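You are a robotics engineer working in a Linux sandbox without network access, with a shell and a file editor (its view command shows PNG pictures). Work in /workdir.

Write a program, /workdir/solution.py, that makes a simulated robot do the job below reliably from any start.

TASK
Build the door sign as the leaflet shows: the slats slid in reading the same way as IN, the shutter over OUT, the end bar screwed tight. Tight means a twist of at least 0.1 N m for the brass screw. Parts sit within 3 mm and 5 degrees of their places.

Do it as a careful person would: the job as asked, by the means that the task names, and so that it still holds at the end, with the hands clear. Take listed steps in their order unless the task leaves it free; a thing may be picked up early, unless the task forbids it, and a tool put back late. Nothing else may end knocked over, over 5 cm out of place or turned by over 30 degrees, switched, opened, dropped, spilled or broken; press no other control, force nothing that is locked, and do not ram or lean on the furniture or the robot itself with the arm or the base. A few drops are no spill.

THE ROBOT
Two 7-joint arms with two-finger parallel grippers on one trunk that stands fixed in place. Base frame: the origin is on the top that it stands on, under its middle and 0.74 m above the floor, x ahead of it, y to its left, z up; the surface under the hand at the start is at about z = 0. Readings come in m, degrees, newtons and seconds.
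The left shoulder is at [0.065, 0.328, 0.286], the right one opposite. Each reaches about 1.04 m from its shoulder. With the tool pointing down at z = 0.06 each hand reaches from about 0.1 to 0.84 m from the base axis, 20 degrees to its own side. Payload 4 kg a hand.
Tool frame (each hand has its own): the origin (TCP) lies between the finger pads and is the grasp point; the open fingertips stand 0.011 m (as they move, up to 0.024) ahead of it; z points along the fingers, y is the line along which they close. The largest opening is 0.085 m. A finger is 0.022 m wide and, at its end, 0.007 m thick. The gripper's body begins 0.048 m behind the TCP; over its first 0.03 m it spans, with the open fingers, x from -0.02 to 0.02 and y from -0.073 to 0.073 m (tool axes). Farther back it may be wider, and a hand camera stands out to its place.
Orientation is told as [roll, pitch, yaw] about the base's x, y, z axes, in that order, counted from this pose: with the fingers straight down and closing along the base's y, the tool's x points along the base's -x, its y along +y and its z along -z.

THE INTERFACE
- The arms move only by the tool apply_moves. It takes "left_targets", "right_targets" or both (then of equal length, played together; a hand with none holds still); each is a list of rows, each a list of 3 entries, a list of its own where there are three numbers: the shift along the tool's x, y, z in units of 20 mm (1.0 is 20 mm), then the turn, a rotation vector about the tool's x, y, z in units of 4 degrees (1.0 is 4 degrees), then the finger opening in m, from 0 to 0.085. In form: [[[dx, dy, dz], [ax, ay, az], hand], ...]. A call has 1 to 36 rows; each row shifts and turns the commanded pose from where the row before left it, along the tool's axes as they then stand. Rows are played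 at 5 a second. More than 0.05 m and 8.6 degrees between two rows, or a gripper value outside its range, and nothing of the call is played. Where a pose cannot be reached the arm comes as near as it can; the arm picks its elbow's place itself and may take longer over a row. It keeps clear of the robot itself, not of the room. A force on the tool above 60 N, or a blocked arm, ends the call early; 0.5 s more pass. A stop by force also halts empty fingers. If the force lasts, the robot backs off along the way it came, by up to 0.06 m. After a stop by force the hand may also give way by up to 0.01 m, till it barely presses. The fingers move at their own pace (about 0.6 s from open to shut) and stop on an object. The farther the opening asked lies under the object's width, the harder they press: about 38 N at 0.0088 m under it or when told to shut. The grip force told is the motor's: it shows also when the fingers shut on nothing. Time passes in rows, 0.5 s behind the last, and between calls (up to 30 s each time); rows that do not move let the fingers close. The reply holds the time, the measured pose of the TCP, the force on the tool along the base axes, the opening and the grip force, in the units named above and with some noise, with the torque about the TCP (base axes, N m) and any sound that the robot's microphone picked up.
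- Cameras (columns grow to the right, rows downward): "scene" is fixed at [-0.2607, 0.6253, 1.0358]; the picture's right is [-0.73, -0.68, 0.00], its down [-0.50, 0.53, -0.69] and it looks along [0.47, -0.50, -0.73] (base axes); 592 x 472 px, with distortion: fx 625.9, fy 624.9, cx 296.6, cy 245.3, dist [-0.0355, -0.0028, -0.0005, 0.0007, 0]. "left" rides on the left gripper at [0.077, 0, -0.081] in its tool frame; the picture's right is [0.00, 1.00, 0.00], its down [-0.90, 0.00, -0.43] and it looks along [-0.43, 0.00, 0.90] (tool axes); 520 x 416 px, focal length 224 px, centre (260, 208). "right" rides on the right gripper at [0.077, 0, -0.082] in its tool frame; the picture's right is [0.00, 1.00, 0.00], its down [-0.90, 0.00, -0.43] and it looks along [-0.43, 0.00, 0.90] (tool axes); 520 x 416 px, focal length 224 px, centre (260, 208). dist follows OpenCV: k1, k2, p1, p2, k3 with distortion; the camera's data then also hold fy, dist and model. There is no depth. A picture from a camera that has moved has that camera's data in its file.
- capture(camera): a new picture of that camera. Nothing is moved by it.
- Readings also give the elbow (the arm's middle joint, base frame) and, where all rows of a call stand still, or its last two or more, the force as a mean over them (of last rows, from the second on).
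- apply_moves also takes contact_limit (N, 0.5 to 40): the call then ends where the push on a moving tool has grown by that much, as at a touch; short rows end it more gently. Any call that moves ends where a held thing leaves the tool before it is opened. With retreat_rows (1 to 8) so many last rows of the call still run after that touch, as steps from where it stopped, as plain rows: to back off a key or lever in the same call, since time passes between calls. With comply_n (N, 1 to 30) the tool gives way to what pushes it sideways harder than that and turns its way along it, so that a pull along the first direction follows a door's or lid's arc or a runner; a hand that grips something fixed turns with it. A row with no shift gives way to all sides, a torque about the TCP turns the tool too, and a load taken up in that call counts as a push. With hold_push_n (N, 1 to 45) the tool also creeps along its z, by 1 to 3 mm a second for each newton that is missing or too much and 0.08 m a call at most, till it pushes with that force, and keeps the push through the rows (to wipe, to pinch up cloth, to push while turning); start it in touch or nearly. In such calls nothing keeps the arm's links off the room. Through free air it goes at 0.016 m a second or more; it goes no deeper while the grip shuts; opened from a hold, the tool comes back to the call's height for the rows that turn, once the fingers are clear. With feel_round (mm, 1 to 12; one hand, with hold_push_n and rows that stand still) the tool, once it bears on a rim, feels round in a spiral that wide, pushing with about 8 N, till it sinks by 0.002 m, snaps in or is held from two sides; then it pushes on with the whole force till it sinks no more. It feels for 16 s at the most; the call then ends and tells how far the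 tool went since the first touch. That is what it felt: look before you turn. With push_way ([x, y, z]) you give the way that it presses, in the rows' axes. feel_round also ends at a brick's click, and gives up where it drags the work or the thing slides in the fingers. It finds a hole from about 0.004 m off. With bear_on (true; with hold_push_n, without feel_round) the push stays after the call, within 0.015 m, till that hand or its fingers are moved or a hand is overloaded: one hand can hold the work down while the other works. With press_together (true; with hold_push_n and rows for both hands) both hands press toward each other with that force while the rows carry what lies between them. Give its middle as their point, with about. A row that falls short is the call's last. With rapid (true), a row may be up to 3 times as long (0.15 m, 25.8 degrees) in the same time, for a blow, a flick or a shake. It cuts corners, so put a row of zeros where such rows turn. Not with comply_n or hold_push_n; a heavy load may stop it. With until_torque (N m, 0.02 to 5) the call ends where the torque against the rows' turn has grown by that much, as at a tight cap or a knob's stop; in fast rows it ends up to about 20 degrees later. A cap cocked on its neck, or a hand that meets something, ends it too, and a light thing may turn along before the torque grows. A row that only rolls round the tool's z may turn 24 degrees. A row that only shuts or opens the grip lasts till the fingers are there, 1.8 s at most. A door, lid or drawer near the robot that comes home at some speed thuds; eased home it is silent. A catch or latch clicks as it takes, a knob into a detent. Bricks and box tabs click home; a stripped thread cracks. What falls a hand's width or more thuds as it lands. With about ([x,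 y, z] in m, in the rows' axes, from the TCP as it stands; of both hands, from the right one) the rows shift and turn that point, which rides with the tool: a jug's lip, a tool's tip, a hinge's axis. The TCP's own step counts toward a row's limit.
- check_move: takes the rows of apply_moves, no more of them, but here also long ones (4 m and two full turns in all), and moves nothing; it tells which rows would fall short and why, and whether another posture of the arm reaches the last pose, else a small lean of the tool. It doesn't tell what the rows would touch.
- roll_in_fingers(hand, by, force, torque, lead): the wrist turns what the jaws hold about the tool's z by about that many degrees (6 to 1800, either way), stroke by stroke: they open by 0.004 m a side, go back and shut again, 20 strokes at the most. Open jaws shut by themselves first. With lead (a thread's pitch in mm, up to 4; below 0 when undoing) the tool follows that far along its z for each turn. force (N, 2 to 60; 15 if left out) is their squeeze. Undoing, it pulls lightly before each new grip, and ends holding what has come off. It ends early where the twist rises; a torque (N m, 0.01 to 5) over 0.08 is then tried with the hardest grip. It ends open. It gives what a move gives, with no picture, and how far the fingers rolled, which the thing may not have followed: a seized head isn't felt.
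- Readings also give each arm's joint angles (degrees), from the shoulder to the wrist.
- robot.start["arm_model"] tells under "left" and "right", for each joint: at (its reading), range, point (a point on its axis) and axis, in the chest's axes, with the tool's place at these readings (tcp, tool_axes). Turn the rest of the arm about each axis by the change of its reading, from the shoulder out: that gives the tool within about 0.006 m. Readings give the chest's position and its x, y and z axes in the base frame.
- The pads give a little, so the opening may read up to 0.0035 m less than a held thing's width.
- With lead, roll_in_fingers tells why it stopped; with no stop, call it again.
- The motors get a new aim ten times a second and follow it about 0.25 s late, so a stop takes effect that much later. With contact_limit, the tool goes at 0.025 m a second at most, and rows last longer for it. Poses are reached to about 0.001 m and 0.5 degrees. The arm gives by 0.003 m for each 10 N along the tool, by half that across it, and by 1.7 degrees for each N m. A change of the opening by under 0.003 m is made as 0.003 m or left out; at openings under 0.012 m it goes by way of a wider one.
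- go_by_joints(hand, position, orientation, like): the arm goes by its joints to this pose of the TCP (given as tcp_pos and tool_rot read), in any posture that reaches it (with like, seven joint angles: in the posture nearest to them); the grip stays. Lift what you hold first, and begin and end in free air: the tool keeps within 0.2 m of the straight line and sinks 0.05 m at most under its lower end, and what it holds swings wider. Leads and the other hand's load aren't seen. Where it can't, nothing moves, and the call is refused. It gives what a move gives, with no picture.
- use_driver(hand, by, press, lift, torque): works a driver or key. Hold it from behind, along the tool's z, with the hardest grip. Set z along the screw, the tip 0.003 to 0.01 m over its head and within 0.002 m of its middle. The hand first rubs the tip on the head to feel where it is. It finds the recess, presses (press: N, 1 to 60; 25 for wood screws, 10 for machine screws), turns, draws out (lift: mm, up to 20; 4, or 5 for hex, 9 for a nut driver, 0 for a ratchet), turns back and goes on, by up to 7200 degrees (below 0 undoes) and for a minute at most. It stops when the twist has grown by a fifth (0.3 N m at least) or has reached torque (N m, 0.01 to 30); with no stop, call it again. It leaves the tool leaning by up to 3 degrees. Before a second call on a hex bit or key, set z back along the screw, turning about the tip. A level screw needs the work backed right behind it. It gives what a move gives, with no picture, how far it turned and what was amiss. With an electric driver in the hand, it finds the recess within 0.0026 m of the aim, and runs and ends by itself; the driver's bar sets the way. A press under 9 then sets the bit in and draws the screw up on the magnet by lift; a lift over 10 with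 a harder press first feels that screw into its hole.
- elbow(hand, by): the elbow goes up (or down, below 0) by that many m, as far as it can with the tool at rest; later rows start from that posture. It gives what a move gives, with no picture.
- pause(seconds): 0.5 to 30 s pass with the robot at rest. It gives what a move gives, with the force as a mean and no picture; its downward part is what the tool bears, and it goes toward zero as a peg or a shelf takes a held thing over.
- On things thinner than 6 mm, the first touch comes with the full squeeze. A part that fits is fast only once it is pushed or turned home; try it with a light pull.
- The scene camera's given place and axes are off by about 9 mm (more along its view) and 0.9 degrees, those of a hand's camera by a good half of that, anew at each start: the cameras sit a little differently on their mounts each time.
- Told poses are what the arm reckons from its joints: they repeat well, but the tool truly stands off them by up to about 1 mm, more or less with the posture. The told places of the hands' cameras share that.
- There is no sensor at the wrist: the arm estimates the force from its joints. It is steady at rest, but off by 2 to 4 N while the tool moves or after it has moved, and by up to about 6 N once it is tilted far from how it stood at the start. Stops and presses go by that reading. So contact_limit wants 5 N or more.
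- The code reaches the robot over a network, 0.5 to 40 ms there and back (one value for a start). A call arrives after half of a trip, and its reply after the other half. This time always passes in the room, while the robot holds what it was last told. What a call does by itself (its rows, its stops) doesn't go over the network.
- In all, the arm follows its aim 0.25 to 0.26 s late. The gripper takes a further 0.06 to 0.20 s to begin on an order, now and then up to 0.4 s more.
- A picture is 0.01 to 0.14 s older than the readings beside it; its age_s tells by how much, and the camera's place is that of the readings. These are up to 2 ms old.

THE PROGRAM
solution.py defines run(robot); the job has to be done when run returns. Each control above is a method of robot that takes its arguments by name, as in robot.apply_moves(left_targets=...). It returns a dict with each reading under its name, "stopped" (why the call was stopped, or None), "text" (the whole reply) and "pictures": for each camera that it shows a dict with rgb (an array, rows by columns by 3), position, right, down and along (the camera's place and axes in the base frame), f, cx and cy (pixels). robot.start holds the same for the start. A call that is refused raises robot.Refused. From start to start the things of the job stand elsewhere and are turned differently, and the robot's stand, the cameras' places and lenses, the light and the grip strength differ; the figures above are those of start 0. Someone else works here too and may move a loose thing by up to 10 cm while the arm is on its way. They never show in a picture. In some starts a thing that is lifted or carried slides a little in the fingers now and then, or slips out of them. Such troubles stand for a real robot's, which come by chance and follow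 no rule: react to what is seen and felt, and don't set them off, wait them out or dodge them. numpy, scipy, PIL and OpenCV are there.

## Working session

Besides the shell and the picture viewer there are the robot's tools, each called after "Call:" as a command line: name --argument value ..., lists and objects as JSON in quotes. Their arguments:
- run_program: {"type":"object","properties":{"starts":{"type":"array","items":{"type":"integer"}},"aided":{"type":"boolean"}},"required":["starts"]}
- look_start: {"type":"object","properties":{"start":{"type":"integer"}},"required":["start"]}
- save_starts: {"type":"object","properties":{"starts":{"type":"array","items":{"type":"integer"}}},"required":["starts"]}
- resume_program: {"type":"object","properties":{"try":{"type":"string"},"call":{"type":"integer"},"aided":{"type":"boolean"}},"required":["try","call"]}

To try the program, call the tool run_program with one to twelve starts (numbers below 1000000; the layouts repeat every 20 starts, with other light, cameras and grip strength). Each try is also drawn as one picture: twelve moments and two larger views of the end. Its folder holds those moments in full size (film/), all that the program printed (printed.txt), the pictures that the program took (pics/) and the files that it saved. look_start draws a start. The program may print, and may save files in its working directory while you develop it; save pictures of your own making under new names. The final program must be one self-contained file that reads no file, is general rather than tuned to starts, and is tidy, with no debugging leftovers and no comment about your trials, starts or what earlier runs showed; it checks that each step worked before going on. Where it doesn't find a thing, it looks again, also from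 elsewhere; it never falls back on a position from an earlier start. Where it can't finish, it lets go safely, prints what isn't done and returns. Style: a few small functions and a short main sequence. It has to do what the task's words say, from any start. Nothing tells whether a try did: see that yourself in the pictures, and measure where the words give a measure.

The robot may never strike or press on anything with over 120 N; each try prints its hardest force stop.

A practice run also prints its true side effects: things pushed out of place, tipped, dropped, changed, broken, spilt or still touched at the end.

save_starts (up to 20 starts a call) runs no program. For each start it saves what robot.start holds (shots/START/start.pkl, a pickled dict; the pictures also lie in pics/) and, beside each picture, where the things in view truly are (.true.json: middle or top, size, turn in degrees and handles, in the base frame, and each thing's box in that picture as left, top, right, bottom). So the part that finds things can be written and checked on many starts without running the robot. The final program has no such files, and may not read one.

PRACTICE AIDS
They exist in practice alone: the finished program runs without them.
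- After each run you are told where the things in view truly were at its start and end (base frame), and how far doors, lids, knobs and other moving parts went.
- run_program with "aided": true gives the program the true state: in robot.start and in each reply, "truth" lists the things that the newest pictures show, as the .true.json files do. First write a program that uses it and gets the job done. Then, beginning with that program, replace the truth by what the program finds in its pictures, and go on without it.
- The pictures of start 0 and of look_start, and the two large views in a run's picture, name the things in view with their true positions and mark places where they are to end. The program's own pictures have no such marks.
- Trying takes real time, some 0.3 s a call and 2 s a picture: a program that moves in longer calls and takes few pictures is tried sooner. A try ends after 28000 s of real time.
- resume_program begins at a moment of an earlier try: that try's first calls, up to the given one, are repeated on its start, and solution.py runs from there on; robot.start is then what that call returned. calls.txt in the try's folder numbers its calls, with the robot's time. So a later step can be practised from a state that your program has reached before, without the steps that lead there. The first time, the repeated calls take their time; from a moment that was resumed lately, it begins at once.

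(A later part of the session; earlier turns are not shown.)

```bash
cd /workdir; cat dev/p2_see.py; cat dev/log.py; cat dev/lg.sh
```

```text
def block(x0, x1, half, z0, z1, cut=0.0):
    """Corners of a block that is symmetric about y = 0, its upright edges cut off by `cut`."""
    plan = [(x0, half - cut), (x0 + cut, half), (x1 - cut, half), (x1, half - cut)]
    return np.array([(x, side * y, z) for x, y in plan for side in (1, -1) for z in (z0, z1)]) / 1000


def rod(x0, x1, radius):
    """Points round both ends of a cylinder along x."""
    turn = np.radians(np.arange(0, 360, 30))
    return np.array([(x, radius * np.cos(a), radius * np.sin(a)) for x in (x0, x1) for a in turn]) / 1000


# The ink of the slats' words, in cells of 2 x 3 mm.
FAMILY_DOCTOR = ("48754146203640155246355203762440146553034453025443356654353431575630",
                 "49733257512673367157256100496510057159483039486001117713840274683970",
                 "49853556732457456157256101179200057149483029585001007712840274697930",
                 "59613512654424246256256344268300157464145355136444127720353441683683")
MORNINGS_ONLY = ("26720352133331253321441132532530321332412434100343411530333521276254",
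                 "16972793471175282471476241841684326710216842004920681685334911049671",
                 "14597483560066295840424851841417926702742479105920592418934910107921",
                 "15354373153352272362420441742511622643735445111543632411634733516931")
# From the screw's own frame (origin in the head, x towards the tip) to where it lies or stands on the bench.
SCREW_LYING, SCREW_STANDING = frame(z=0.0052) @ pitch(8), frame(z=0.024) @ pitch(90)
SCREW_GRIP = np.linalg.inv(SCREW_LYING) @ frame(z=0.001) @ pointing(50) @ frame(0.011, 0, -fingertip(0.0104))

# One way for a thing to rest: its convex solids, the height of its top face, the turn after which it looks the same,
# the grips for fitting it and those that will do for shifting it.
Posture = namedtuple("Posture", "solids top symmetry grips spare_grips")


class Thing:
    """A part of the job: how it looks, how it is held, and what is known of its pose."""

    def __init__(self, name, colour, width, least, *postures, marks=(), text=None):
        self.name, self.colour, self.width, self.least, self.marks, self.text = name, colour, width, least, marks, text
        self.postures, self.pose, self.fitted = postures, None, False
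        self.assume(postures[0])

    def assume(self, posture):
        self.solids, self.top, self.symmetry, self.grips, self.spare_grips = self.posture = posture
        self.corners = np.vstack(self.solids)
        self.low, self.high = self.corners.min(0), self.corners.max(0)

    @property
    def raised(self):
        """Whether it lies on something other than the bench."""
        return self.pose[2, 3] > 0.001

    def box(self, margin=0.0):
        low, high = self.low * 1000 - margin * 1000, self.high * 1000 + margin * 1000
        return block(low[0], high[0], high[1], 0, self.high[2] * 1000)

    def rim(self):
        """Points round its plan, about 2 cm apart."""
        xs, ys = (np.linspace(self.low[i], self.high[i], int((self.high[i] - self.low[i]) / 0.02) + 2) for i in (0, 1))
        return np.array([(x, y, 0) for x in xs for y in ys if x in xs[[0, -1]] or y in ys[[0, -1]]])

    def distance(self, points):
        local = moved(np.linalg.inv(self.pose), points)[..., :2]
        return np.linalg.norm(local - np.clip(local, self.low[:2], self.high[:2]), axis=-1)


def from_above(width, tips, reach=0.0):
    """Upright grips with the fingertips at a height: at the middle, and up to `reach` from it."""
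    shifts = (0, 0.5, -0.5, 1, -1) if reach else (0,)
    return [frame(shift * reach, 0, tips + fingertip(width), yaw) @ pointing() for shift in shifts for yaw in (180, 0)]


def things():
    board = [block(-115, 115, 62, 0, 16), block(-105.3, 60, 58.9, 16, 21.8), block(-105.3, -99.3, 59, 16, 23.6)]
    marks = [("wood", block(82, 112, 58, 0, 0)), ("green", block(-15, 55, 9, 0, 0) - [0, TRACK, 0])]
    slat, shutter = ([block(-half, half, 15.4, 0, 3, 3), block(-half, half, 12.5, 3, 11, 2)] for half in (79.3, 39.5))
    slat = Posture(slat, 0.011, 360, from_above(0.025, 0.0042)[:1], from_above(0.025, 0.0042, 0.055))
    shutter = Posture(shutter + [block(-5, 5, 10.5, 11, 21)], 0.011, 180, from_above(0.025, 0.0042), from_above(0.025, 0.0042, 0.027))
    bar = Posture([block(-55.8, 55.8, 8.5, 0, 16)], 0.016, 180, from_above(0.017, 0.012), from_above(0.017, 0.009, 0.04))
    screw = [rod(-1.5, 2, 5), rod(2, 23, 2.5), rod(23, 24, 1.8)]
    lying = Posture([moved(SCREW_LYING, solid) for solid in screw], 0.004, 360, [SCREW_LYING @ SCREW_GRIP], from_above(0.0104, 0.002))
    round_head = [frame(yaw=yaw) @ SCREW_STANDING @ SCREW_GRIP for yaw in range(0, 360, 30)]
    standing = Posture([moved(SCREW_STANDING, solid) for solid in screw], 0.025, 1, round_head, round_head)
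    return [Thing("board", "solid", 0.0463, 0.55, Posture(board, FACE, 360, from_above(0.0463, 0.0172), []), marks=marks),
            Thing("name slat", "blue", 0.025, 0.66, slat, text=FAMILY_DOCTOR),
            Thing("hours slat", "yellow", 0.025, 0.66, slat, text=MORNINGS_ONLY),
            Thing("shutter", "grey", 0.025, 0.4, shutter),
            Thing("end bar", "grey", 0.017, 0.4, bar),
            Thing("screw", "brass", 0.0104, 0.4, lying, standing)]


def ramp(value, zero, one):
    return np.clip((value - zero) / (one - zero), 0, 1)


def fill(image, points, value=1):
    cv2.fillConvexPoly(image, cv2.convexHull(np.round(np.clip(points, -9999, 9999) * 8).astype(np.int32)), value, shift=3)


def sample(image, pixels):
    pixels = pixels.astype(np.float32)
    return cv2.remap(image, pixels[..., 0], pixels[..., 1], cv2.INTER_LINEAR)


class View:
    """A picture of a hand camera, with its geometry and its colours."""

    def __init__(self, arm, picture):
        self.arm, self.tool = arm, arm.pose
        self.axes = np.array([picture["right"], picture["down"], picture["along"]])
        self.focal, self.centre = picture["f"], np.array([picture["cx"], picture["cy"]]) - 0.5
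        self.rgb = cv2.GaussianBlur(picture["rgb"].astype(np.float32), (0, 0), 0.7)
        self.clear = np.ones(self.rgb.shape[:2], np.float32)
        half, tip = arm.width / 2, fingertip(arm.width)
        pad = [(x, half + y, tip + z) for x in (-0.013, 0.014) for y in (-0.003, 0.011) for z in (0.002, -0.045)]
        link = [(x, y, z) for x in (-0.02, 0.021) for y, z in ((half - 0.003, tip - 0.045), (half + 0.02, tip - 0.04), (0.078, -0.044), (0.012, -0.05))]
        for solid in (pad, link, block(-20, 25, 73, -78, -48)):
            for side in (1, -1):
                fill(self.clear, self.project(moved(self.tool, np.array(solid) * [1, side, 1])), 0)
        red, green, blue = np.log(self.rgb + 8).transpose(2, 0, 1)
        tints = np.array([red - blue, green - (red + blue) / 2, (red + green + blue) / 3])
        bench = (abs(tints[0] + 0.3) < 0.15) & (abs(tints[1] - 0.02) < 0.05) & (self.clear > 0)
        usual = np.median(tints[:, bench], axis=1) if bench.sum() > 500 else np.array([-0.3, 0.02, 4.7])
        warm, verdant, light = (tints - usual[:, None, None]).astype(np.float32)
        self.colours = {
            "light": light,
            "blue": ramp(warm, -0.12, -0.25),
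            "yellow": ramp(warm, 0.7, 1.0) * ramp(verdant, 0.12, 0.22),
            "brass": ramp(warm, 0.25, 0.5) * ramp(verdant, -0.12, -0.04) * np.maximum(ramp(warm / 2 - light, 0.25, 0.45), ramp(warm, 0.7, 0.9)),
            "wood": ramp(warm, 0.5, 0.7) * ramp(abs(verdant + 0.04), 0.15, 0.08),
            "green": ramp(verdant, 0.15, 0.3) * ramp(warm, 0.7, 0.5),
            "grey": ramp(warm, 0.13, 0.22) * ramp(warm, 0.55, 0.45) * ramp(abs(verdant + 0.01), 0.08, 0.05) * ramp(light, -0.45, -0.25),
        }
        stain = ramp(warm, 0.75, 0.65) * ramp(abs(verdant - 0.075 * warm), 0.035, 0.02) * ramp(abs(light), 0.4, 0.3) * (warm > 0)
        self.colours["plain"] = ramp(np.hypot(warm, 2 * verdant), 0.22, 0.13)
        self.colours["solid"] = (1 - self.colours["plain"]) * (1 - stain)
        self.colours["bench"] = 1 - self.colours["solid"]

    def camera(self, mount=None):
        """The camera's place and axes, corrected for how it really sits on its mount."""
        mount = self.arm.mount if mount is None else mount
        return self.tool[:3, 3] + (self.arm.lever + mount[:3]) @ self.axes, Rotation.from_rotvec(mount[3:]).as_matrix() @ self.axes

    def project(self, points, mount=None):
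        origin, axes = self.camera(mount)
        local = (points - origin) @ axes.T
        return local[..., :2] / np.maximum(local[..., 2:], 0.005) * self.focal + self.centre


def chart(views, colour, pose, xs, ys):
    """A colour's plan on the grid xs, ys in the plane of the pose; near views count most, unseen is 0."""
    grid = moved(pose, np.stack([*np.meshgrid(xs, ys), np.zeros((len(ys), len(xs)))], -1))
    total, weights = 0.0, 1e-6
    for view in views:
        pixels = view.project(grid)
        weight = sample(view.clear, pixels) / ((grid - view.camera()[0]) ** 2).sum(-1) ** 2
        total, weights = total + weight * sample(view.colours[colour], pixels), weights + weight
    return (total / weights).astype(np.float32)


def search(views, thing, centre, radius, level=0.0, taken=()):
    """The best matches of the thing's plan view within the radius and off the places taken, as (score, pose)."""
    step = np.clip(radius / 120, 0.0008, 0.002) * (2 if thing.marks else 1)
    size = int((np.hypot(*np.maximum(thing.high, -thing.low)[:2]) + 0.014) / step)
    ticks = np.arange(-int(radius / step) - size, int(radius / step) + size + 1) * step
    parts = [(thing.colour, thing.solids)] + [(colour, [mark]) for colour, mark in thing.marks]
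    bench, *layers = [chart(views, colour, frame(*centre, level + thing.top), ticks, ticks) for colour, _ in [("bench", 0)] + parts]
    if thing.text:
        layers[0] = cv2.morphologyEx(layers[0], cv2.MORPH_CLOSE, np.ones((int(0.008 / step) * 2 + 1,) * 2))
    around = np.minimum(1 - layers[0], 1 if level else bench)
    for corners in taken:
        for layer, value in ((layers[0], 0), (around, 0.8)):
            fill(layer, (corners[:, :2] - centre - ticks[0]) / step, value)
    scores = []
    for yaw in range(0, 360, 6):
        masks = np.zeros((len(parts), 2 * size + 1, 2 * size + 1), np.float32)
        for mask, (_, solids) in zip(masks, parts):
            for points in solids:
                fill(mask, moved(frame(yaw=yaw), points)[:, :2] / step + size)
        gap = cv2.distanceTransform((1 - masks[0]).astype(np.uint8), cv2.DIST_L2, 3) * step
        ring = ((gap > 0.004) & (gap < 0.013)).astype(np.float32)
        apart, *inside = [cv2.matchTemplate(layer, mask / mask.sum(), cv2.TM_CCORR) for layer, mask in zip([around] + layers, [ring, *masks])]
        scores.append(np.mean(inside, 0) * apart**2)
    best, yaws, found = np.max(scores, 0), 6 * np.argmax(scores, 0), []
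    for _ in range(4):
        row, column = np.unravel_index(best.argmax(), best.shape)
        found.append((best[row, column], frame(*(centre + ticks[[column + size, row + size]]), level, yaws[row, column])))
        cv2.circle(best, (int(column), int(row)), int(0.03 / step), -1, -1)
    return found


def read(views, slat, pose):
    """The pose, turned round and shifted so that the slat's words match best, and how well they match."""
    letters, fits = cv2.resize(np.float32([list(row) for row in ("0" * 68, *slat.text, "0" * 68)]), (272, 36)), []
    for turned in (pose, pose @ frame(yaw=180)):
        ink = chart(views, "light", turned @ frame(z=slat.top), np.arange(-147.5, 148) / 2000, np.arange(25.5, -26, -1) / 2000)
        ink = (cv2.GaussianBlur(ink, (0, 0), 1.5) - cv2.blur(ink, (41, 105))) * (1 if slat.colour == "blue" else -1)
        _, match, _, (column, row) = cv2.minMaxLoc(cv2.matchTemplate(ink, letters, cv2.TM_CCOEFF_NORMED))
        fits.append((turned @ frame((column - 12) / 2000, (8 - row) / 2000) if match > slat.least else turned, match))
    return max(fits, key=lambda fit: fit[1])


def hole(view, pose):
    """The middle of the dark round hole near the pose's origin, in the pose's frame, or None."""
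    ticks, turns = np.arange(-0.0045, 0.0046, 0.00015), np.arange(24) * np.pi / 12
    middles = np.array([(x, y, 0) for x in ticks for y in ticks])
    inside, outside = (sample(view.colours["light"], view.project(moved(pose, middles[:, None] + radius * np.c_[np.cos(turns), np.sin(turns), 0 * turns])))
                       for radius in (0.0023, 0.0043))
    contrast = np.sort(outside - inside, axis=1)[:, :16].mean(1)
    return middles[contrast > 0.8 * contrast.max(), :2].mean(0) if contrast.max() > 0.2 else None


def outline(view, solids, pose):
    """Points on the silhouette of the solids, and its outward normals in the picture."""
    points, normals, cover = [], [], np.zeros_like(view.clear)
    for solid in solids:
        flat = view.project(moved(pose, solid))
        fill(cover, flat)
        hull = cv2.convexHull(flat.astype(np.float32), returnPoints=False)[:, 0]
        for i, j in zip(hull, np.roll(hull, -1)):
            along = flat[j] - flat[i]
            count = min(int(np.linalg.norm(along) / 2), 60)
            points += [solid[i] + (solid[j] - solid[i]) * (k + 0.5) / count for k in range(count)]
            normals += [np.array([along[1], -along[0]]) / np.linalg.norm(along)] * count
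    points, normals = np.array(points), np.array(normals)
    free = sample(cover, (view.project(moved(pose, points)) + 2.5 * normals)[None])[0] < 0.5
    return points[free], normals[free]


def edges(view, thing, pose, span):
    """Where, within `span` pixels of the silhouette, the background's hue gives way to another."""
    points, normals = outline(view, thing.solids, pose)
    pixels = view.project(moved(pose, points))
    steps = np.arange(-span - 2, span + 2.1, 0.25)
    probes = pixels[:, None] + steps[:, None] * normals[:, None]
    strip = sample(view.rgb, probes) + 8
    behind = strip[:, -6:].mean(1, keepdims=True)
    unlike = np.linalg.norm(np.cross(strip, behind), axis=2) / np.linalg.norm(behind, axis=2) / np.sqrt(np.linalg.norm(strip, axis=2))
    fall = unlike[:, :-8] - unlike[:, 8:]
    peak = (fall * np.linalg.norm(strip[:, :-8] - strip[:, 8:], axis=2) if span < 3 else fall).argmax(1)
    found = (fall.max(1) > 0.25) & (peak > 0) & (peak < fall.shape[1] - 1)
    if thing.marks:
        found &= sample(view.colours["wood"], probes)[:, -1] < 0.5
    visible = sample(view.clear, probes).min(1) > 0.9
    return points[visible], normals[visible], np.where(found, (pixels * normals).sum(1) + steps[4:-4][peak], np.nan)[visible]


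def refine(views, thing, pose, raised=False, guesses=None):
    """Fits the pose to the silhouettes and tells what share of them agrees; the board's ends must agree by themselves.

    A raised thing's height and slope are fitted too. Given a guess for each view, so is the camera's mount.
    """
    arm = views[0].arm
    scale = np.array([0.01, 0.01, 0.01 * raised, 10, 5 * raised, 1] + [0.005] * 3 + [0.01] * 3)[:12 if guesses else 6]
    for span in (10, 6, 3, 2) if thing.marks or raised else (6, 3, 2):
        found = [edges(view, thing, guesses[i] if guesses and span == 10 else pose, span) for i, view in enumerate(views)]

        def changed(change):
            return pose @ frame(*change[:4]) @ pitch(change[4]), arm.mount + change[6:] if guesses else None

        def gaps(change):
            trial, mount = changed(change)
            return np.concatenate([(view.project(moved(trial, points), mount) * normals).sum(1) + 0.6 * np.tanh(change[5]) - seen
                                   for view, (points, normals, seen) in zip(views, found)])

        change = scale * least_squares(lambda x: np.append(np.nan_to_num(gaps(x * scale)), 0.3 * x), np.zeros(len(scale)),
                                       loss="cauchy", f_scale=span / 5, max_nfev=15).x
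        agrees, (pose, mount) = abs(gaps(change)) < 1, changed(change)
        if guesses:
            arm.mount = mount
    ends = agrees[np.concatenate([abs(points[:, 0]) > 0.114 for points, *_ in found])]
    return pose, min(agrees.sum() / max(len(agrees), 20), ends.mean() + 0.1 if len(ends) > 10 else 1)


def fit(views, thing, pose, raised=False):
    """The thing's pose by its silhouette, its words and its hole, and how well the pictures bear that out."""
    pose, share = refine(views, thing, pose, raised)
    if thing.text:
        pose, match = read(views, thing, pose)
        return pose, max(share, match)
    middle = hole(views[0], pose @ frame(z=thing.top)) if thing.name == "end bar" and len(views) == 1 else None
    return pose if middle is None else pose @ frame(middle[0]), share


def creep(before, after, thing, held):
    """By how many pixels the held thing's ends and middle have shifted between two pictures."""
    shifts = []
    for x in np.linspace(thing.low[0], thing.high[0], 5):
        strips = []
        for view, reach in ((before, 10), (after, 18)):
            spot = before.project(moved(before.tool @ held, [[x, -thing.width / 3, thing.top], [x, thing.width / 3, thing.top]]))
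            pixels = np.linspace(*spot, 12)[None] + np.arange(-reach, reach, 0.25)[:, None, None] * [0, 1]
            strip = sample(np.log(view.rgb + 8), pixels)
            strips.append(np.sqrt(np.linalg.norm(strip[4:] - strip[:-4], axis=2) + 0.02))
        match = cv2.matchTemplate(strips[1], strips[0], cv2.TM_CCOEFF_NORMED)[:, 0]
        shifts.append((match.argmax() / 4 - 8, match.max()))
    return np.array(shifts)


def screw_length(view):
    """How far along its axis the gripped screw seems to reach."""
    xs = np.arange(0.01, 0.034, 0.0002)
    brass = chart([view], "yellow", view.tool @ np.linalg.inv(SCREW_GRIP), xs, [-0.001, 0, 0.001]).mean(0)
    return xs[brass > 0.5].max(initial=0)


import builtins, pickle, time, traceback
_L = open('log.txt', 'w'); _T = {}; _N = [0]; _D = [0]; _V = []; _H = []; _NOW = [0]
_NAMES = {'board': 'door sign board', 'screw': 'brass screw'}
def log(*a): builtins.print('%4d %4.0f' % (_N[0], _NOW[0]), ' ' * _D[0], *a, file=_L, flush=True)
def _p(p): return '(%.1f,%.1f,%.1f,%.1f%s)' % (*p[:3, 3] * 1e3, heading(p), ' p%.0f' % np.degrees(np.arcsin(p[2, 0])) if abs(p[2, 0]) > .02 else '')
def _s(x):
    if isinstance(x, (Thing,)): return x.name
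    if isinstance(x, Arm): return x.side[0].upper()
    if isinstance(x, View): return 'v%d' % x.n
    if isinstance(x, Hands): return ''
    if isinstance(x, np.ndarray): return _p(x) if x.shape == (4, 4) else str(np.round(x, 3).tolist())
    if isinstance(x, (float, np.floating)): return '%.4g' % x
    if isinstance(x, (list, tuple)): return '[' + ','.join(map(_s, x)) + ']' if len(x) < 5 else '[%d]' % len(x)
    return str(x)
def _true(th):
    t = _T.get(_NAMES.get(th.name, th.name))
    if t: return frame(*t['centre'], t['yaw'] + (90 if th.name == 'end bar' else 0))
def _err(th):
    T = _true(th)
    if T is None or th.pose is None: return '' if th.pose is None else _p(th.pose)
    d = np.linalg.inv(th.pose @ frame(.011 * (th.top < .005))) @ T
    return _p(th.pose) + ' true' + _p(d) + (' standing' if th.top > .02 else '') + ' tilt%s' % _T[_NAMES.get(th.name, th.name)].get('tilt')
def _wrap(owner, name, enter=True, extra=None):
    f = getattr(owner, name) if owner else globals()[name]
    def g(*a, **k):
        head = name + ' ' + ' '.join(_s(x) for x in a)
        if enter: log(head)
        _D[0] += 1
        try: r = f(*a, **k)
        finally: _D[0] -= 1
        if r is not None or extra: log(name if enter else head, '->', _s(r), extra(*a) if extra else '')
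        return r
    setattr(owner, name, g) if owner else globals().__setitem__(name, g)
def _inboard():
    B = _true(_H[0].board)
    return '' if B is None else ' '.join(th.name[:2] + _p(np.linalg.inv(frame(*B[:2, 3], 0, heading(B))) @ _true(th)) for th in _H[0].things[1:] if _true(th) is not None and np.linalg.norm((_true(th) - B)[:2, 3]) < .17)
def _heldtrue(h, arm, v):
    T = _true(arm.load); P = arm.pose @ arm.held
    return (_s([screw_length(v) * 1e3, screw_length(arm.reference) * 1e3]) if arm.load.name == 'screw' else '') + str(np.round(creep(arm.reference, v, arm.load, arm.held), 2).tolist()) + ('' if T is None else ' true' + _p(np.linalg.inv(P) @ T) + ' tilt %s' % _T[_NAMES.get(arm.load.name, arm.load.name)].get('tilt'))
for _n in ('survey', 'find', 'pick', 'carry', 'lower', 'put_aside', 'fetch', 'feel', 'clear_lane'): _wrap(Hands, _n)
_wrap(Hands, 'inspect', False, lambda *a: _inboard())
_wrap(Hands, 'calibrate', True, lambda h, a: _s(a.mount * 1e3) + _err(h.board))
_wrap(Hands, 'locate', False, lambda h, v, th, *a: _err(th))
_wrap(Hands, 'confirm', False, lambda h, v, th: 's%.2f ' % _SH[-1] + _err(th))
_wrap(Hands, 'follow', False, lambda h, v: 's%.2f ' % max(_SH[-8:]) + _err(h.board))
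_wrap(Hands, 'steady', False, _heldtrue)
_wrap(Hands, 'detour', False)
_route = Bench.route
def _route2(b, arm, goal):
    r = _route(b, arm, goal)
    if r[0].any() or r[1]: log('route', _s(r))
    return r
Bench.route = _route2
for _n in ('start_in_track', 'push_home', 'set_bar', 'stand_screw', 'tighten'): _wrap(None, _n)
_hole = hole
def hole(v, p):
    r = _hole(v, p); log('hole', _s(v), None if r is None else _s(r * 1e3)); return r
_SH = []; _refine = refine
def refine(*a, **k):
    r = _refine(*a, **k); _SH.append(r[1]); return r
_look = Hands.look
def _look2(h, arm):
    v = _look(h, arm); v.n = _N[0]
    _V.append(dict(n=v.n, side=arm.side, pose=arm.pose, width=arm.width, mount=arm.mount, lever=arm.lever, held=arm.held, load=arm.load and arm.load.name, truth=dict(_T), poses={t.name: t.pose for t in h.things}))
    pickle.dump(_V, open('views.pkl', 'wb')); return v
Hands.look = _look2
_init = Hands.__init__
def _init2(h, robot): _init(h, robot); _H.append(h)
Hands.__init__ = _init2
_play = Arm.play
def _play2(arm, poses, **k):
    r = _play(arm, poses, **k)
    if not r: log('!', arm.side[0], 'wanted', _p(poses[-1]), 'at', _p(arm.pose), 'w%.1f' % (arm.width * 1e3), arm.stopped, np.round(arm.reply[arm.side + '_joint angles']).astype(int).tolist() if not arm.stopped else '')
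    return r
Arm.play = _play2
class _Robot:
    def __init__(self, robot): self.r, self.start, self.Refused = robot, robot.start, robot.Refused
    def __getattr__(self, name):
        def call(**k):
            r = getattr(self.r, name)(**k); _N[0] += 1; _NOW[0] = r.get('time', _NOW[0])
            for t in r.get('truth') or (): _T[t['name']] = t
            if name == 'roll_in_fingers': log('roll', k, r['stopped'], r.get('fingers rolled'), [l for l in r['text'].split('\n') if 'roll' in l or 'sound' in l][:3])
            return r
        return call
_run = run
def run(robot):
    for t in robot.start.get('truth') or (): _T[t['name']] = t
    try: _run(_Robot(robot))
    except Exception: log(traceback.format_exc()); raise
    log('END', _inboard())
#!/bin/bash
# lg.sh RUN from to : compact log
awk -v a=${2:-0} -v b=${3:-99999} '$1>=a && $1<=b' /workdir/runs/$1/log.txt | sed -E 's/; the commanded pose.*//; s/\((right|left) hand\)//; s/-0\.0([,)])/0\1/g; s/\.0([,)])/\1/g; s/the force on the tool changed by as much as was asked/TOUCH/; s/ +/ /g; s/^ //; s/ -> True/ OK/; s/ -> False/ NO/' | cut -c1-${W:-170}
```

```bash
cd /workdir; cat dev/p3_bench.py; cat dev/rv.py; ls runs | tail -20
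```

```text
# Balls (x, y, z, radius) in the tool's frame that stand for the camera, the knuckles, the body and the wrist.
HAND_SHAPE = np.array([(0.077, 0.03, -0.085, 0.025), (0.077, -0.03, -0.085, 0.025), (0, 0.025, -0.02, 0.016), (0, -0.025, -0.02, 0.016),
                       (0, 0.04, -0.055, 0.025), (0, -0.04, -0.055, 0.025), (0, 0, -0.11, 0.045), (0, 0, -0.2, 0.045), (0, 0, -0.31, 0.06)])
LANE = np.array([(x, y, 0) for x in np.arange(0.125, 0.24, 0.018) for y in np.arange(-0.02, 0.06, 0.018)])


class Bench:
    """Where the bench is free, and where something low or tall stands on it."""

    STEP = 0.004

    def __init__(self, views, things, arms):
        self.things, self.pillars = things, np.array([arm.base for arm in arms] + [(0, 0)])
        self.corner, ticks = things[0].pose[:2, 3] - 0.7, np.arange(0, 1.4, self.STEP)
        taken, odd = (chart(views, colour, frame(*self.corner, 0.008), ticks, ticks) < 0.65 for colour in ("bench", "plain"))
        taken, odd = taken.astype(np.uint8), odd.astype(np.uint8)
        for thing in things:
            for layer in (taken, odd) if thing.pose is not None else ():
                fill(layer, self.cells(moved(thing.pose, thing.box(0.012))), 0)
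        tall = cv2.morphologyEx(odd, cv2.MORPH_OPEN, cv2.getStructuringElement(cv2.MORPH_ELLIPSE, (17, 17)))
        _, labels, stats, _ = cv2.connectedComponentsWithStats(taken | tall)
        taken = (taken | tall) * (stats[labels, cv2.CC_STAT_AREA] > 16)
        self.low, self.tall = ((cv2.distanceTransform(1 - layer, cv2.DIST_L2, 5) - cv2.distanceTransform(layer, cv2.DIST_L2, 5)) * self.STEP
                               for layer in (taken, tall))

    def cells(self, points):
        return (points[..., :2] - self.corner) / self.STEP

    def room(self, points, *ignored):
        """How far rows of points are from anything on the bench."""
        gaps = [thing.distance(points) for thing in self.things if thing.pose is not None and not thing.fitted and thing not in ignored]
        return np.min(gaps + [sample(self.low, self.cells(points))], 0)

    def headroom(self, points):
        """How far rows of points are from tall things, which mostly lean away, and from the robot's pillars."""
        pillars = np.linalg.norm(points[..., None, :2] - self.pillars, axis=-1).min(-1) - 0.05
        return np.minimum(sample(self.tall, self.cells(points)) + 0.3 * points[..., 2], pillars)

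    def effort(self, arm, tool, thing):
        """How awkward it is to hold the thing with the tool at this pose: below 1 it is easy."""
        strain = arm.strain(tool, frame(z=0.06) @ tool)
        if np.isinf(strain):
            return strain
        tips = [(x, side * (thing.width / 2 + 0.009), 0.016, 0.005) for x in (-0.006, 0.006) for side in (1, -1)]
        balls = np.vstack([HAND_SHAPE, tips])
        points = moved(tool, balls[None, :, :3])
        low = np.where(points[..., 2] - balls[:, 3] < 0.02, self.room(points, thing), 1)
        gap = (np.minimum(self.headroom(points), low) - balls[:, 3]).min()
        return strain + 100 * max(0.0, 0.008 - gap) + 500 * max(0.0, -gap)

    def route(self, arm, goal):
        """The bow of a sweep that keeps off tall things and takes a load over few others; also whether those are high."""
        start, end, board, bar, options = arm.polar(arm.aim), arm.polar(goal), self.things[0], self.things[4], []
        shallow = [thing for thing in self.things if thing.pose is not None and thing.high[2] < 0.017 and not thing.raised]
        for out, aside, early in product((0, -0.05, 0.05, -0.1, 0.1, -0.16, 0.16), (0, -8, 8, -16, 16, -28, 28), (0, -0.25, 0.25)):
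            bow = np.array([out, aside, 0, early * (end - start)[3], 0])
            poses = arm.sweep(goal, 0.04, bow)
            radii = np.linalg.norm(poses[:, :2, 3] - arm.base, axis=1)
            tight = np.maximum(0.015 + HAND_SHAPE[:, 3] - self.headroom(moved(poses, HAND_SHAPE[:, :3])), 0).max(1)
            cost, high = 100 * tight.sum() + 1000 * (radii.min() < min(0.25, start[0], end[0]) - 0.001 or radii.max() > 0.73), False
            if arm.load:
                rim = moved(poses @ arm.held, arm.load.rim())
                tracks = (board.distance(rim) < 0.008) & (moved(np.linalg.inv(board.pose), rim)[..., 0] < (0.083 if bar.fitted else 0.064))
                high = (tracks | (self.room(rim, arm.load, board, *shallow) < 0.005)).any()
                over = tracks.any(1).sum() * 2 + (self.room(rim, arm.load, board) < 0.008).any(1).sum() + (board.distance(rim) < 0).any(1).sum()
                cost += 2 * over + 5 * high + 500 * np.maximum(0.01 - self.headroom(rim), 0).max(1).sum()
            if cost == 0 and not options:
                return bow, high
            options.append((cost + len(poses) + 10 * abs(out) + abs(aside) / 20 + abs(early), bow, high))
        return min(options, key=lambda option: option[0])[1:]

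    def spots(self, thing):
        """Poses where the thing could lie with room round it, nearest first."""
        board, ticks = self.things[0], np.arange(-0.39, 0.4, 0.03)
        poses = np.array([frame(*board.pose[:2, 3] + (x, y), 0, yaw) for x in ticks for y in ticks for yaw in range(0, 360, 30)])
        room = self.room(moved(poses, thing.rim()), thing).min(1)
        lane = np.linalg.norm(poses[:, None, :2, 3] - moved(board.pose, LANE)[:, :2], axis=-1).min(1) * (1 if thing.top > 0.012 else np.inf)
        rank = np.linalg.norm(poses[:, :2, 3] - thing.pose[:2, 3], axis=1) - 5 * np.minimum(room, 0.05) - 3 * np.minimum(lane, 0.08)
        return [poses[i] for i in np.argsort(rank) if room[i] > 0.02]

    def board_moves(self, arms):
        """Shifts and turns of the board, the best first, after which slats can be slid in and an arm reaches everything."""
        board, ticks = self.things[0], np.arange(-0.24, 0.25, 0.02)
        moves = np.array([(x, y, 0, turn) for x in ticks for y in ticks for turn in range(-180, 180, 15)])
        cost = np.hypot(np.linalg.norm(moves[:, :2], axis=1), moves[:, 3] / 600)
        cost += 0.05 * (cost > 0.001)
        allowed = np.minimum(self.room(moved(board.pose, board.rim()[None]), board), 0.012)
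        for share in np.linspace(0.1, 1, 10):
            poses = board.pose @ np.array([frame(*move * share) for move in moves])
            cost += 20 * np.maximum(allowed - self.room(moved(poses, board.rim()), board), 0).max(1)
        flat = [thing for thing in self.things if thing.high[2] < 0.013]
        cost += 100 * np.maximum(0.01 - self.room(moved(poses, LANE), board, *flat).min(1), 0)
        work = moved(poses, [(x, y, 0.1) for x, y in ((-0.01, -TRACK), (HOLE, 0), (0.15, TRACK), (0.21, 0), (0.21, TRACK))])
        cost += 20 * np.maximum(0.1 - self.headroom(work).min(1), 0)
        reach = []
        for arm in arms:
            out = work[..., :2] - arm.base
            radii = np.linalg.norm(out, axis=-1)
            facing_base = (out * poses[:, None, :2, 0]).sum(-1) / radii
            reach.append(20 * np.maximum(abs(radii - 0.475) - 0.213, 0).max(1) + np.maximum(facing_base[:, 2:] - 0.8, 0).max(1))
        cost += np.min(reach, 0)
        return moves[np.argsort(cost)], np.sort(cost)
import pickle,glob,sys,types,json,os
sys.path.insert(0,'/workdir')
from src import *
np.set_printoptions(suppress=True,precision=1,linewidth=200)
NAMES={'board':'door sign board','screw':'brass screw'}
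class Run:
    def __init__(s,name):
        s.dir='/workdir/runs/'+name; s.V=pickle.load(open(s.dir+'/views.pkl','rb'))
        s.files=[f for f in sorted(glob.glob(s.dir+'/pics/*.png'),key=lambda f:int(os.path.basename(f).split('_')[0])) if not os.path.basename(f).startswith('000_')]
        s.files=s.files[-len(s.V):]
        s.index={v['n']:i for i,v in enumerate(s.V)}
    def __getitem__(s,n):
        d=s.V[s.index[n]]; f=s.files[s.index[n]]; assert d['side'] in f
        j=json.load(open(f[:-4]+'.json')); j=j.get('camera',j) if isinstance(j.get('camera'),dict) else j
        j['rgb']=cv2.imread(f)[...,::-1].copy()
        a=types.SimpleNamespace(pose=d['pose'],width=d['width'],mount=d['mount'],lever=d['lever'],held=d['held'],side=d['side'])
        v=View(a,j); v.raw=j['rgb']; v.d=d; v.n=n; v.poses=d['poses']; v.truth=d['truth']; return v
def true(v,th):
    t=v.truth.get(NAMES.get(th.name,th.name))
    return None if t is None else frame(*t['centre'][:2],max(t['foot_top_z'][0],0),t['yaw']+(90 if th.name=='end bar' else 0))
def draw(v,solids,pose,k=2,span=3,im=None):
    im=cv2.resize(v.raw[...,::-1],None,fx=k,fy=k,interpolation=cv2.INTER_CUBIC) if im is None else im
    pts,nr=outline(v,solids,pose)
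    for u in v.project(moved(pose,pts)): cv2.circle(im,tuple(int(x) for x in np.round((u+.5)*k-.5)),0,(0,0,255),-1)
    pts,nr,seen=edges(v,types.SimpleNamespace(solids=solids,marks=()),pose,span); k_=~np.isnan(seen); pts,nr,seen=pts[k_],nr[k_],seen[k_]; u=v.project(moved(pose,pts)); u=u+nr*(seen-(u*nr).sum(1))[:,None]
    for x in u: cv2.circle(im,tuple(int(y) for y in np.round((x+.5)*k-.5)),0,(0,255,0),-1)
    return im
def sheet(ims,cols,out='/tmp/o.png'):
    h=max(i.shape[0] for i in ims); w=max(i.shape[1] for i in ims); rows=-(-len(ims)//cols); S=np.zeros((rows*h,cols*w,3),np.uint8)
    for k,i in enumerate(ims): S[k//cols*h:k//cols*h+i.shape[0],k%cols*w:k%cols*w+i.shape[1]]=i
    cv2.imwrite(out,S)
def label(im,t):
    im=np.ascontiguousarray(im); cv2.putText(im,str(t),(4,16),0,.55,(0,255,255),2); return im
if __name__=='__main__':
    R=Run(sys.argv[1]); k=float(sys.argv[2]); ns=[int(a) for a in sys.argv[3:]]
    sheet([label(cv2.resize(R[n].raw[...,::-1],None,fx=k,fy=k,interpolation=cv2.INTER_CUBIC if k>1 else cv2.INTER_AREA),n) for n in ns],min(len(ns),max(1,int(1600/(520*k)))))
022_start5
022_start7
022_start8
023_start0
023_start11
023_start15
023_start3
023_start8
023_start9
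024_start0
024_start11
024_start15
024_start3
024_start8
024_start9
025_start0
025_start11
025_start15
025_start3
025_start8
```

```bash
cd /workdir; for s in 0 3 8 11 15; do echo == $s; n=$(grep -n "tighten" runs/025_start$s/log.txt | head -1 | cut -d: -f1); tail -n +$n runs/025_start$s/log.txt | grep -E "roll|tighten|feel|follow" | sed -E "s/\{'hand.*0.01\}//; s/ +/ /g" | cut -c1-330 | head -16; done
```

```text
== 0
 279 520 tighten 
 289 601 roll the twist at the wrist rose to the torque asked for 526.0 ['fingers rolled: 526.0']
 292 605 follow [v292] -> True s0.90 (211.7,90.7,0.0,-87.5) true(-0.2,1.3,12.0,-0.5) tilt0
 301 683 roll None 556.0 ['fingers rolled: 556.0']
 302 747 roll None 681.0 ['fingers rolled: 681.0']
 303 769 roll the twist at the wrist rose to the torque asked for 43.0 ['fingers rolled: 43.0']
 306 775 follow [v306] -> True s0.91 (214.4,94.5,0.0,-88.5) true(-0.5,1.6,12.0,-0.5) tilt0
 315 792 roll the grip shut on nothing 0.0 ['fingers rolled: 0.0']
 318 794 follow [v318] -> True s0.91 (214.4,96.5,0.0,-88.5) true(-0.5,0.6,12.0,-0.5) tilt0
 327 825 roll the twist at the wrist rose to the torque asked for 2.0 ['fingers rolled: 2.0']
 330 827 follow [v330] -> True s0.97 (214.3,99.3,0.0,-88.7) true(0.3,0.7,12.0,-0.3) tilt0
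 339 844 roll the grip shut on nothing 0.0 ['fingers rolled: 0.0']
 342 846 follow [v342] -> True s0.93 (213.7,99.4,0.0,-88.7) true(0.4,1.3,12.0,-0.3) tilt0
 351 862 roll the grip shut on nothing 0.0 ['fingers rolled: 0.0']
 354 864 follow [v354] -> True s0.91 (214.0,101.1,0.0,-88.8) true(0.2,1.0,12.0,-0.2) tilt0
== 3
 266 527 tighten 
 276 605 roll None 990.0 ['fingers rolled: 990.0']
 277 674 roll None 900.0 ['fingers rolled: 900.0']
 278 707 roll the twist at the wrist rose to the torque asked for 72.0 ['fingers rolled: 72.0']
 281 712 follow [v281] -> True s0.91 (175.8,145.4,0.0,-100.9) true(-0.6,0.1,12.0,-0.1) tilt0
 290 741 roll the twist at the wrist rose to the torque asked for 2.0 ['fingers rolled: 2.0']
 293 745 follow [v293] -> True s0.87 (175.7,145.9,0.0,-100.8) true(-1.1,0.1,12.0,-0.2) tilt0
 302 768 roll the twist at the wrist rose to the torque asked for 2.0 ['fingers rolled: 2.0']
 305 772 follow [v305] -> True s0.86 (176.3,146.4,0.0,-101.0) true(-0.5,-0.4,12.0,-0.0) tilt0
 314 800 roll the twist at the wrist rose to the torque asked for 1.0 ['fingers rolled: 1.0']
 317 804 follow [v317] -> True s0.87 (175.9,145.8,0.0,-101.1) true(-1.2,-0.1,12.0,0.1) tilt0
 326 827 roll the twist at the wrist rose to the torque asked for 2.0 ['fingers rolled: 2.0']
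 329 831 follow [v329] -> True s0.89 (176.7,145.3,0.0,-100.9) true(-0.7,0.2,12.0,-0.1) tilt0
 338 854 roll the twist at the wrist rose to the torque asked for 2.0 ['fingers rolled: 2.0']
 341 858 follow [v341] -> True s0.87 (176.4,144.7,0.0,-100.9) true(-1.4,0.4,12.0,-0.1) tilt0
== 8
 278 502 tighten 
 288 577 roll the twist at the wrist rose to the torque asked for 563.0 ['fingers rolled: 563.0']
 291 582 follow [v291] -> True s0.82 (188.9,83.0,0.0,-31.4) true(0.1,0.0,12.0,0.4) tilt0
 300 660 roll None 1020.0 ['fingers rolled: 1020.0']
 301 699 roll the twist at the wrist rose to the torque asked for 278.0 ['fingers rolled: 278.0']
 304 703 follow [v304] -> True s0.85 (188.5,84.6,0.0,-31.6) true(-0.1,-0.8,12.0,0.6) tilt0
 313 718 roll the grip shut on nothing 0.0 ['fingers rolled: 0.0']
 316 723 follow [v316] -> True s0.77 (188.2,85.3,0.0,-31.2) true(0.0,-0.3,12.0,0.2) tilt0
 325 753 roll the twist at the wrist rose to the torque asked for 3.0 ['fingers rolled: 3.0']
 328 759 follow [v328] -> True s0.81 (187.9,86.6,0.0,-31.1) true(0.4,-0.5,12.0,0.1) tilt0
 337 788 roll the twist at the wrist rose to the torque asked for 3.0 ['fingers rolled: 3.0']
 340 794 follow [v340] -> True s0.75 (187.5,87.5,0.0,-30.9) true(-0.2,-0.6,12.0,-0.1) tilt0
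 349 824 roll the twist at the wrist rose to the torque asked for 9.0 ['fingers rolled: 9.0']
 352 829 follow [v352] -> True s0.86 (187.2,88.7,0.0,-30.6) true(0.2,-0.7,12.0,0.6) tilt0
== 11
 344 571 tighten 
 354 617 roll the twist at the wrist rose to the torque asked for 231.0 ['fingers rolled: 231.0']
 357 624 follow [v357] -> True s0.85 (196.3,194.7,0.0,-104.3) true(-0.2,-0.4,12.0,0.3) tilt0
 366 659 roll the grip shut on nothing 270.0 ['fingers rolled: 270.0']
 369 662 follow [v369] -> True s0.91 (185.5,182.1,0.0,-105.0) true(1.0,0.8,12.0,0.0) tilt0
 378 735 roll None 810.0 ['fingers rolled: 810.0']
 379 789 roll the twist at the wrist rose to the torque asked for 501.0 ['fingers rolled: 501.0']
 382 795 follow [v382] -> True s0.90 (185.3,181.0,0.0,-105.4) true(-0.2,0.6,12.0,0.4) tilt0
 391 819 roll the twist at the wrist rose to the torque asked for 2.0 ['fingers rolled: 2.0']
 394 823 follow [v394] -> True s0.90 (186.1,182.0,0.0,-105.4) true(0.0,-0.1,12.0,0.4) tilt0
 403 837 roll the grip shut on nothing 0.0 ['fingers rolled: 0.0']
 406 842 follow [v406] -> True s0.87 (185.9,182.0,0.0,-105.4) true(-0.0,0.1,12.0,0.4) tilt0
 415 876 roll the twist at the wrist rose to the torque asked for 2.0 ['fingers rolled: 2.0']
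 418 882 follow [v418] -> True s0.90 (185.9,182.7,0.0,-105.3) true(0.7,0.3,12.0,0.3) tilt0
== 15
 321 604 tighten 
 331 683 roll None 1000.0 ['fingers rolled: 1000.0']
 332 764 roll None 598.0 ['fingers rolled: 598.0']
 333 802 roll the twist at the wrist rose to the torque asked for 240.0 ['fingers rolled: 240.0']
 336 811 follow [v336] -> True s0.79 (207.8,77.2,0.0,7.3) true(0.2,-0.2,12.0,-0.3) tilt0
 345 830 roll the grip shut on nothing 0.0 ['fingers rolled: 0.0']
 348 833 follow [v348] -> True s0.78 (207.6,77.2,0.0,7.3) true(0.3,-1.3,12.0,-0.3) tilt0
 357 871 roll the twist at the wrist rose to the torque asked for 9.0 ['fingers rolled: 9.0']
 360 874 follow [v360] -> True s0.78 (206.9,77.1,0.0,7.5) true(0.1,-0.1,12.0,-0.5) tilt0
 369 893 roll the grip shut on nothing 0.0 ['fingers rolled: 0.0']
 372 896 follow [v372] -> True s0.82 (205.7,75.8,0.0,7.2) true(-0.8,-0.7,12.0,-0.2) tilt0
 381 915 roll the grip shut on nothing 0.0 ['fingers rolled: 0.0']
 384 917 follow [v384] -> True s0.78 (205.5,76.0,0.0,7.0) true(-0.6,-1.0,12.0,0.0) tilt0
 393 936 roll the grip shut on nothing 0.0 ['fingers rolled: 0.0']
 396 938 follow [v396] -> True s0.78 (206.1,76.1,0.0,7.1) true(-0.2,-1.1,12.0,-0.1) tilt0
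```

```bash
cd /workdir; ls dev; cat dev/build.sh; cat dev/arm0.py | head -60; sed -n 275,306p runs/025_start0/calls.txt | cut -c1-200
```

```text
arm0.py
base.py
build.sh
c0.npy
col.py
collect.py
data.py
ed.py
ex1.py
ex2.py
fit1.py
fit2.py
geo.py
grid.py
ink.npy
ink.txt
lg.sh
log.py
mask.py
mk_ink.py
p1_arm.py
p2_see.py
p3_bench.py
p4_hands.py
p5_job.py
rv.py
t_bench.py
t_cal.py
t_dim.py
t_draw.py
t_fing.py
t_fp.py
t_hole.py
t_read.py
t_screw.py
t_search.py
t_var.py
v1.npy
#!/bin/bash
cd /workdir; cat dev/p[0-9]_*.py > src.py; cat src.py > solution.py; for h in "$@"; do cat dev/$h.py >> solution.py; done; python -m py_compile solution.py
import numpy as np, cv2, pickle
from scipy.spatial.transform import Rotation as Rot
import builtins
LOG=open('log.txt','w')
def print(*a): builtins.print(*a,file=LOG,flush=True)
R0=np.diag([-1.,1.,-1.])
def rpy(r,p,y): return Rot.from_euler('xyz',[r,p,y],degrees=True).as_matrix()@R0
def tip(w): return .0106+.057*(np.cos(np.arcsin(.65-(.0425-w/2)/.057))-.76)
class Arm:
    def __init__(s,robot,h):
        s.r=robot; s.h=h; s.last=robot.start; s.w=min(.085,s.get('grip_width')); s.p,s.R=s.pose()
    def get(s,k): return s.last[s.h+'_'+k]
    def pose(s): return np.array(s.get('tcp_pos'),float), rpy(*s.get('tool_rot'))
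    def show(s,tag=''):
        p,R=s.pose(); print(tag,s.h[0],np.round(p*1e3,1),'err',np.round((p-s.p)*1e3,1),np.round(np.degrees(Rot.from_matrix(R@s.R.T).as_rotvec()),1),'F',s.get('ft_force'),'M',s.get('moment'),'w',s.get('grip_width'),s.get('gripper_force'),'q',np.round(s.get('joint angles')).astype(int),'t',s.last['time'],(s.last['stopped'] or '')[:70],[v for k,v in s.last.items() if 'sound' in k or 'heard' in k])
    def go(s,p=None,R=None,w=None,step=.04,ang=8,still=0,tag='',**kw):
        p=s.p if p is None else np.array(p,float); R=s.R if R is None else R; s.w=s.w if w is None else w
        rv=Rot.from_matrix(s.R.T@R).as_rotvec(); n=max(1,int(np.ceil(max(np.linalg.norm(p-s.p)/step,np.degrees(np.linalg.norm(rv))/ang))))
        rows=[];Q=s.R
        for i in range(n):
            rows.append([(Q.T@(p-s.p)/n/.02).tolist(),(np.degrees(rv)/n/4).tolist(),s.w]); Q=Q@Rot.from_rotvec(rv/n).as_matrix()
        rows+=[[[0,0,0],[0,0,0],s.w]]*still
        s.p,s.R=p,R
        for i in range(0,len(rows),36):
            s.last=s.r.apply_moves(**{s.h+'_targets':rows[i:i+36]},**kw)
            if s.last['stopped']: break
        s.show(tag)
        if s.last['stopped'] or np.linalg.norm(s.pose()[0]-p)>.008 or 'hold_push_n' in kw: s.p,s.R=s.pose()
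    def by(s,d,**kw): s.go(s.p+np.array(d),**kw)
    def fine(s,p,R=None,n=3,tag='',**kw):
        R=s.R if R is None else R; p0=s.pose()[0]
        for i in range(1,n+1):
            m,M=s.pose(); e=m-s.p if i>1 else 0*m; E=M@s.R.T if i>1 else np.eye(3)
            s.go(p0+(np.array(p)-p0)*i/n-np.clip(e,-.001,.001),E.T@R,step=.003,tag='#',**kw)
        m,M=s.pose(); print(tag,'FINE',np.round((m-p)*1e3,2),np.round(np.degrees(Rot.from_matrix(M@R.T).as_rotvec()),2),s.get('ft_force'))
    def cap(s,c=None):
        s.last={**s.last,**s.r.capture(camera=c or s.h)}; return s.last['pictures'][c or s.h]
    def truth(s,*names):
        for t in s.last.get('truth',[]):
            if t['name'] in names: print('   TRUE',*[v for k,v in t.items() if k not in('size','box')])
    def thing(s,n): return [t for t in s.last['truth'] if t['name']==n][0]
def frame(x,y,a):
    a=np.radians(a); return lambda u,v,z: np.array([x+u*np.cos(a)-v*np.sin(a),y+u*np.sin(a)+v*np.cos(a),z])
275 514.9 s capture
276 516.7 s apply_moves
277 517.6 s apply_moves
278 519.5 s apply_moves
279 520.4 s apply_moves
280 521.5 s apply_moves
281 524.8 s apply_moves
282 524.8 s capture
283 526.6 s apply_moves
284 528.6 s apply_moves
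285 529.5 s apply_moves
286 533.0 s apply_moves
287 534.6 s apply_moves
288 535.5 s apply_moves
289 600.9 s roll_in_fingers
290 602.2 s apply_moves
291 605.2 s apply_moves
292 605.2 s capture
293 609.1 s apply_moves
294 609.1 s capture
295 610.9 s apply_moves
296 612.9 s apply_moves
297 613.8 s apply_moves
298 617.3 s apply_moves
299 618.8 s apply_moves
300 619.7 s apply_moves
301 683.0 s roll_in_fingers
302 747.0 s roll_in_fingers
303 768.8 s roll_in_fingers
304 770.1 s apply_moves
305 774.6 s apply_moves
306 774.6 s capture
```

```bash
cd /workdir; W=200 dev/lg.sh 025_start0 279 320; python3 dev/rv.py 025_start0 1.5 282 292
```

```text
279 520 feel -> 0.03478 
279 520 tighten 
282 525 confirm v282 board OK s0.88 (208.5,94.1,0,-88.7) true(3.1,0.5,12,-0.3) tilt0
284 529 ! l wanted (210,24.1,47.1,-88.7) at (210,24.1,50.4,-88.8) w22.0 stopped in row 7 : TOUCH
289 601 roll {'hand': 'left', 'by': 1200, 'force': 15, 'torque': 0.08, 'lead': 0.01} the twist at the wrist rose to the torque asked for 526.0 ['fingers rolled: 526.0']
292 605 follow [v292] OK s0.90 (211.7,90.7,0,-87.5) true(-0.2,1.3,12,-0.5) tilt0
292 605 inspect 0.07 0 -> v292 na(-19.8,35.7,22,0) ho(-20,-0.3,21,0) sh(-60.3,-35.9,27,180) en(70.1,0.6,18,90) sc(70.1,0.6,21,168)
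294 609 confirm v294 board OK s0.86 (212.2,94.1,0,-87.9) true(3.1,0.7,12,-0.1) tilt0
296 613 ! l wanted (214.8,24.1,47.1,-87.9) at (214.8,24.3,50.7,-88) w21.5 stopped in row 7 : TOUCH
301 683 roll {'hand': 'left', 'by': 1200, 'force': 15, 'torque': 0.08, 'lead': 0.01} None 556.0 ['fingers rolled: 556.0']
302 747 roll {'hand': 'left', 'by': 1200, 'force': 15, 'torque': 0.08, 'lead': 0.01} None 681.0 ['fingers rolled: 681.0']
303 769 roll {'hand': 'left', 'by': 1200, 'force': 15, 'torque': 0.08, 'lead': 0.01} the twist at the wrist rose to the torque asked for 43.0 ['fingers rolled: 43.0']
306 775 follow [v306] OK s0.91 (214.4,94.5,0,-88.5) true(-0.5,1.6,12,-0.5) tilt0
306 775 inspect 0.07 0 -> v306 na(-20.4,35.4,22,0) ho(-17,0.3,22,0) sh(-59.6,-36,27,180) en(71,-0.2,18,90) sc(70,-0.2,17,-134)
308 779 confirm v308 board OK s0.85 (214.9,97.6,0,-88.5) true(2.6,1.1,12,-0.5) tilt0
310 783 ! l wanted (216.7,27.6,47.1,-88.5) at (216.3,27.7,50.2,-88.5) w22.3 stopped in row 9 : TOUCH
315 792 roll {'hand': 'left', 'by': 1200, 'force': 15, 'torque': 0.08, 'lead': 0.01} the grip shut on nothing 0.0 ['fingers rolled: 0.0']
318 794 follow [v318] OK s0.91 (214.4,96.5,0,-88.5) true(-0.5,0.6,12,-0.5) tilt0
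318 794 inspect 0.07 0 -> v318 na(-20.4,36.4,22,0) ho(-18,0.3,22,0) sh(-59.6,-36,27,180) en(71,0.8,18,90) sc(70,0.8,17,-134)
320 798 confirm v320 board OK s0.85 (215,99.6,0,-88.9) true(2.6,-0.1,12,-0.1) tilt0
```

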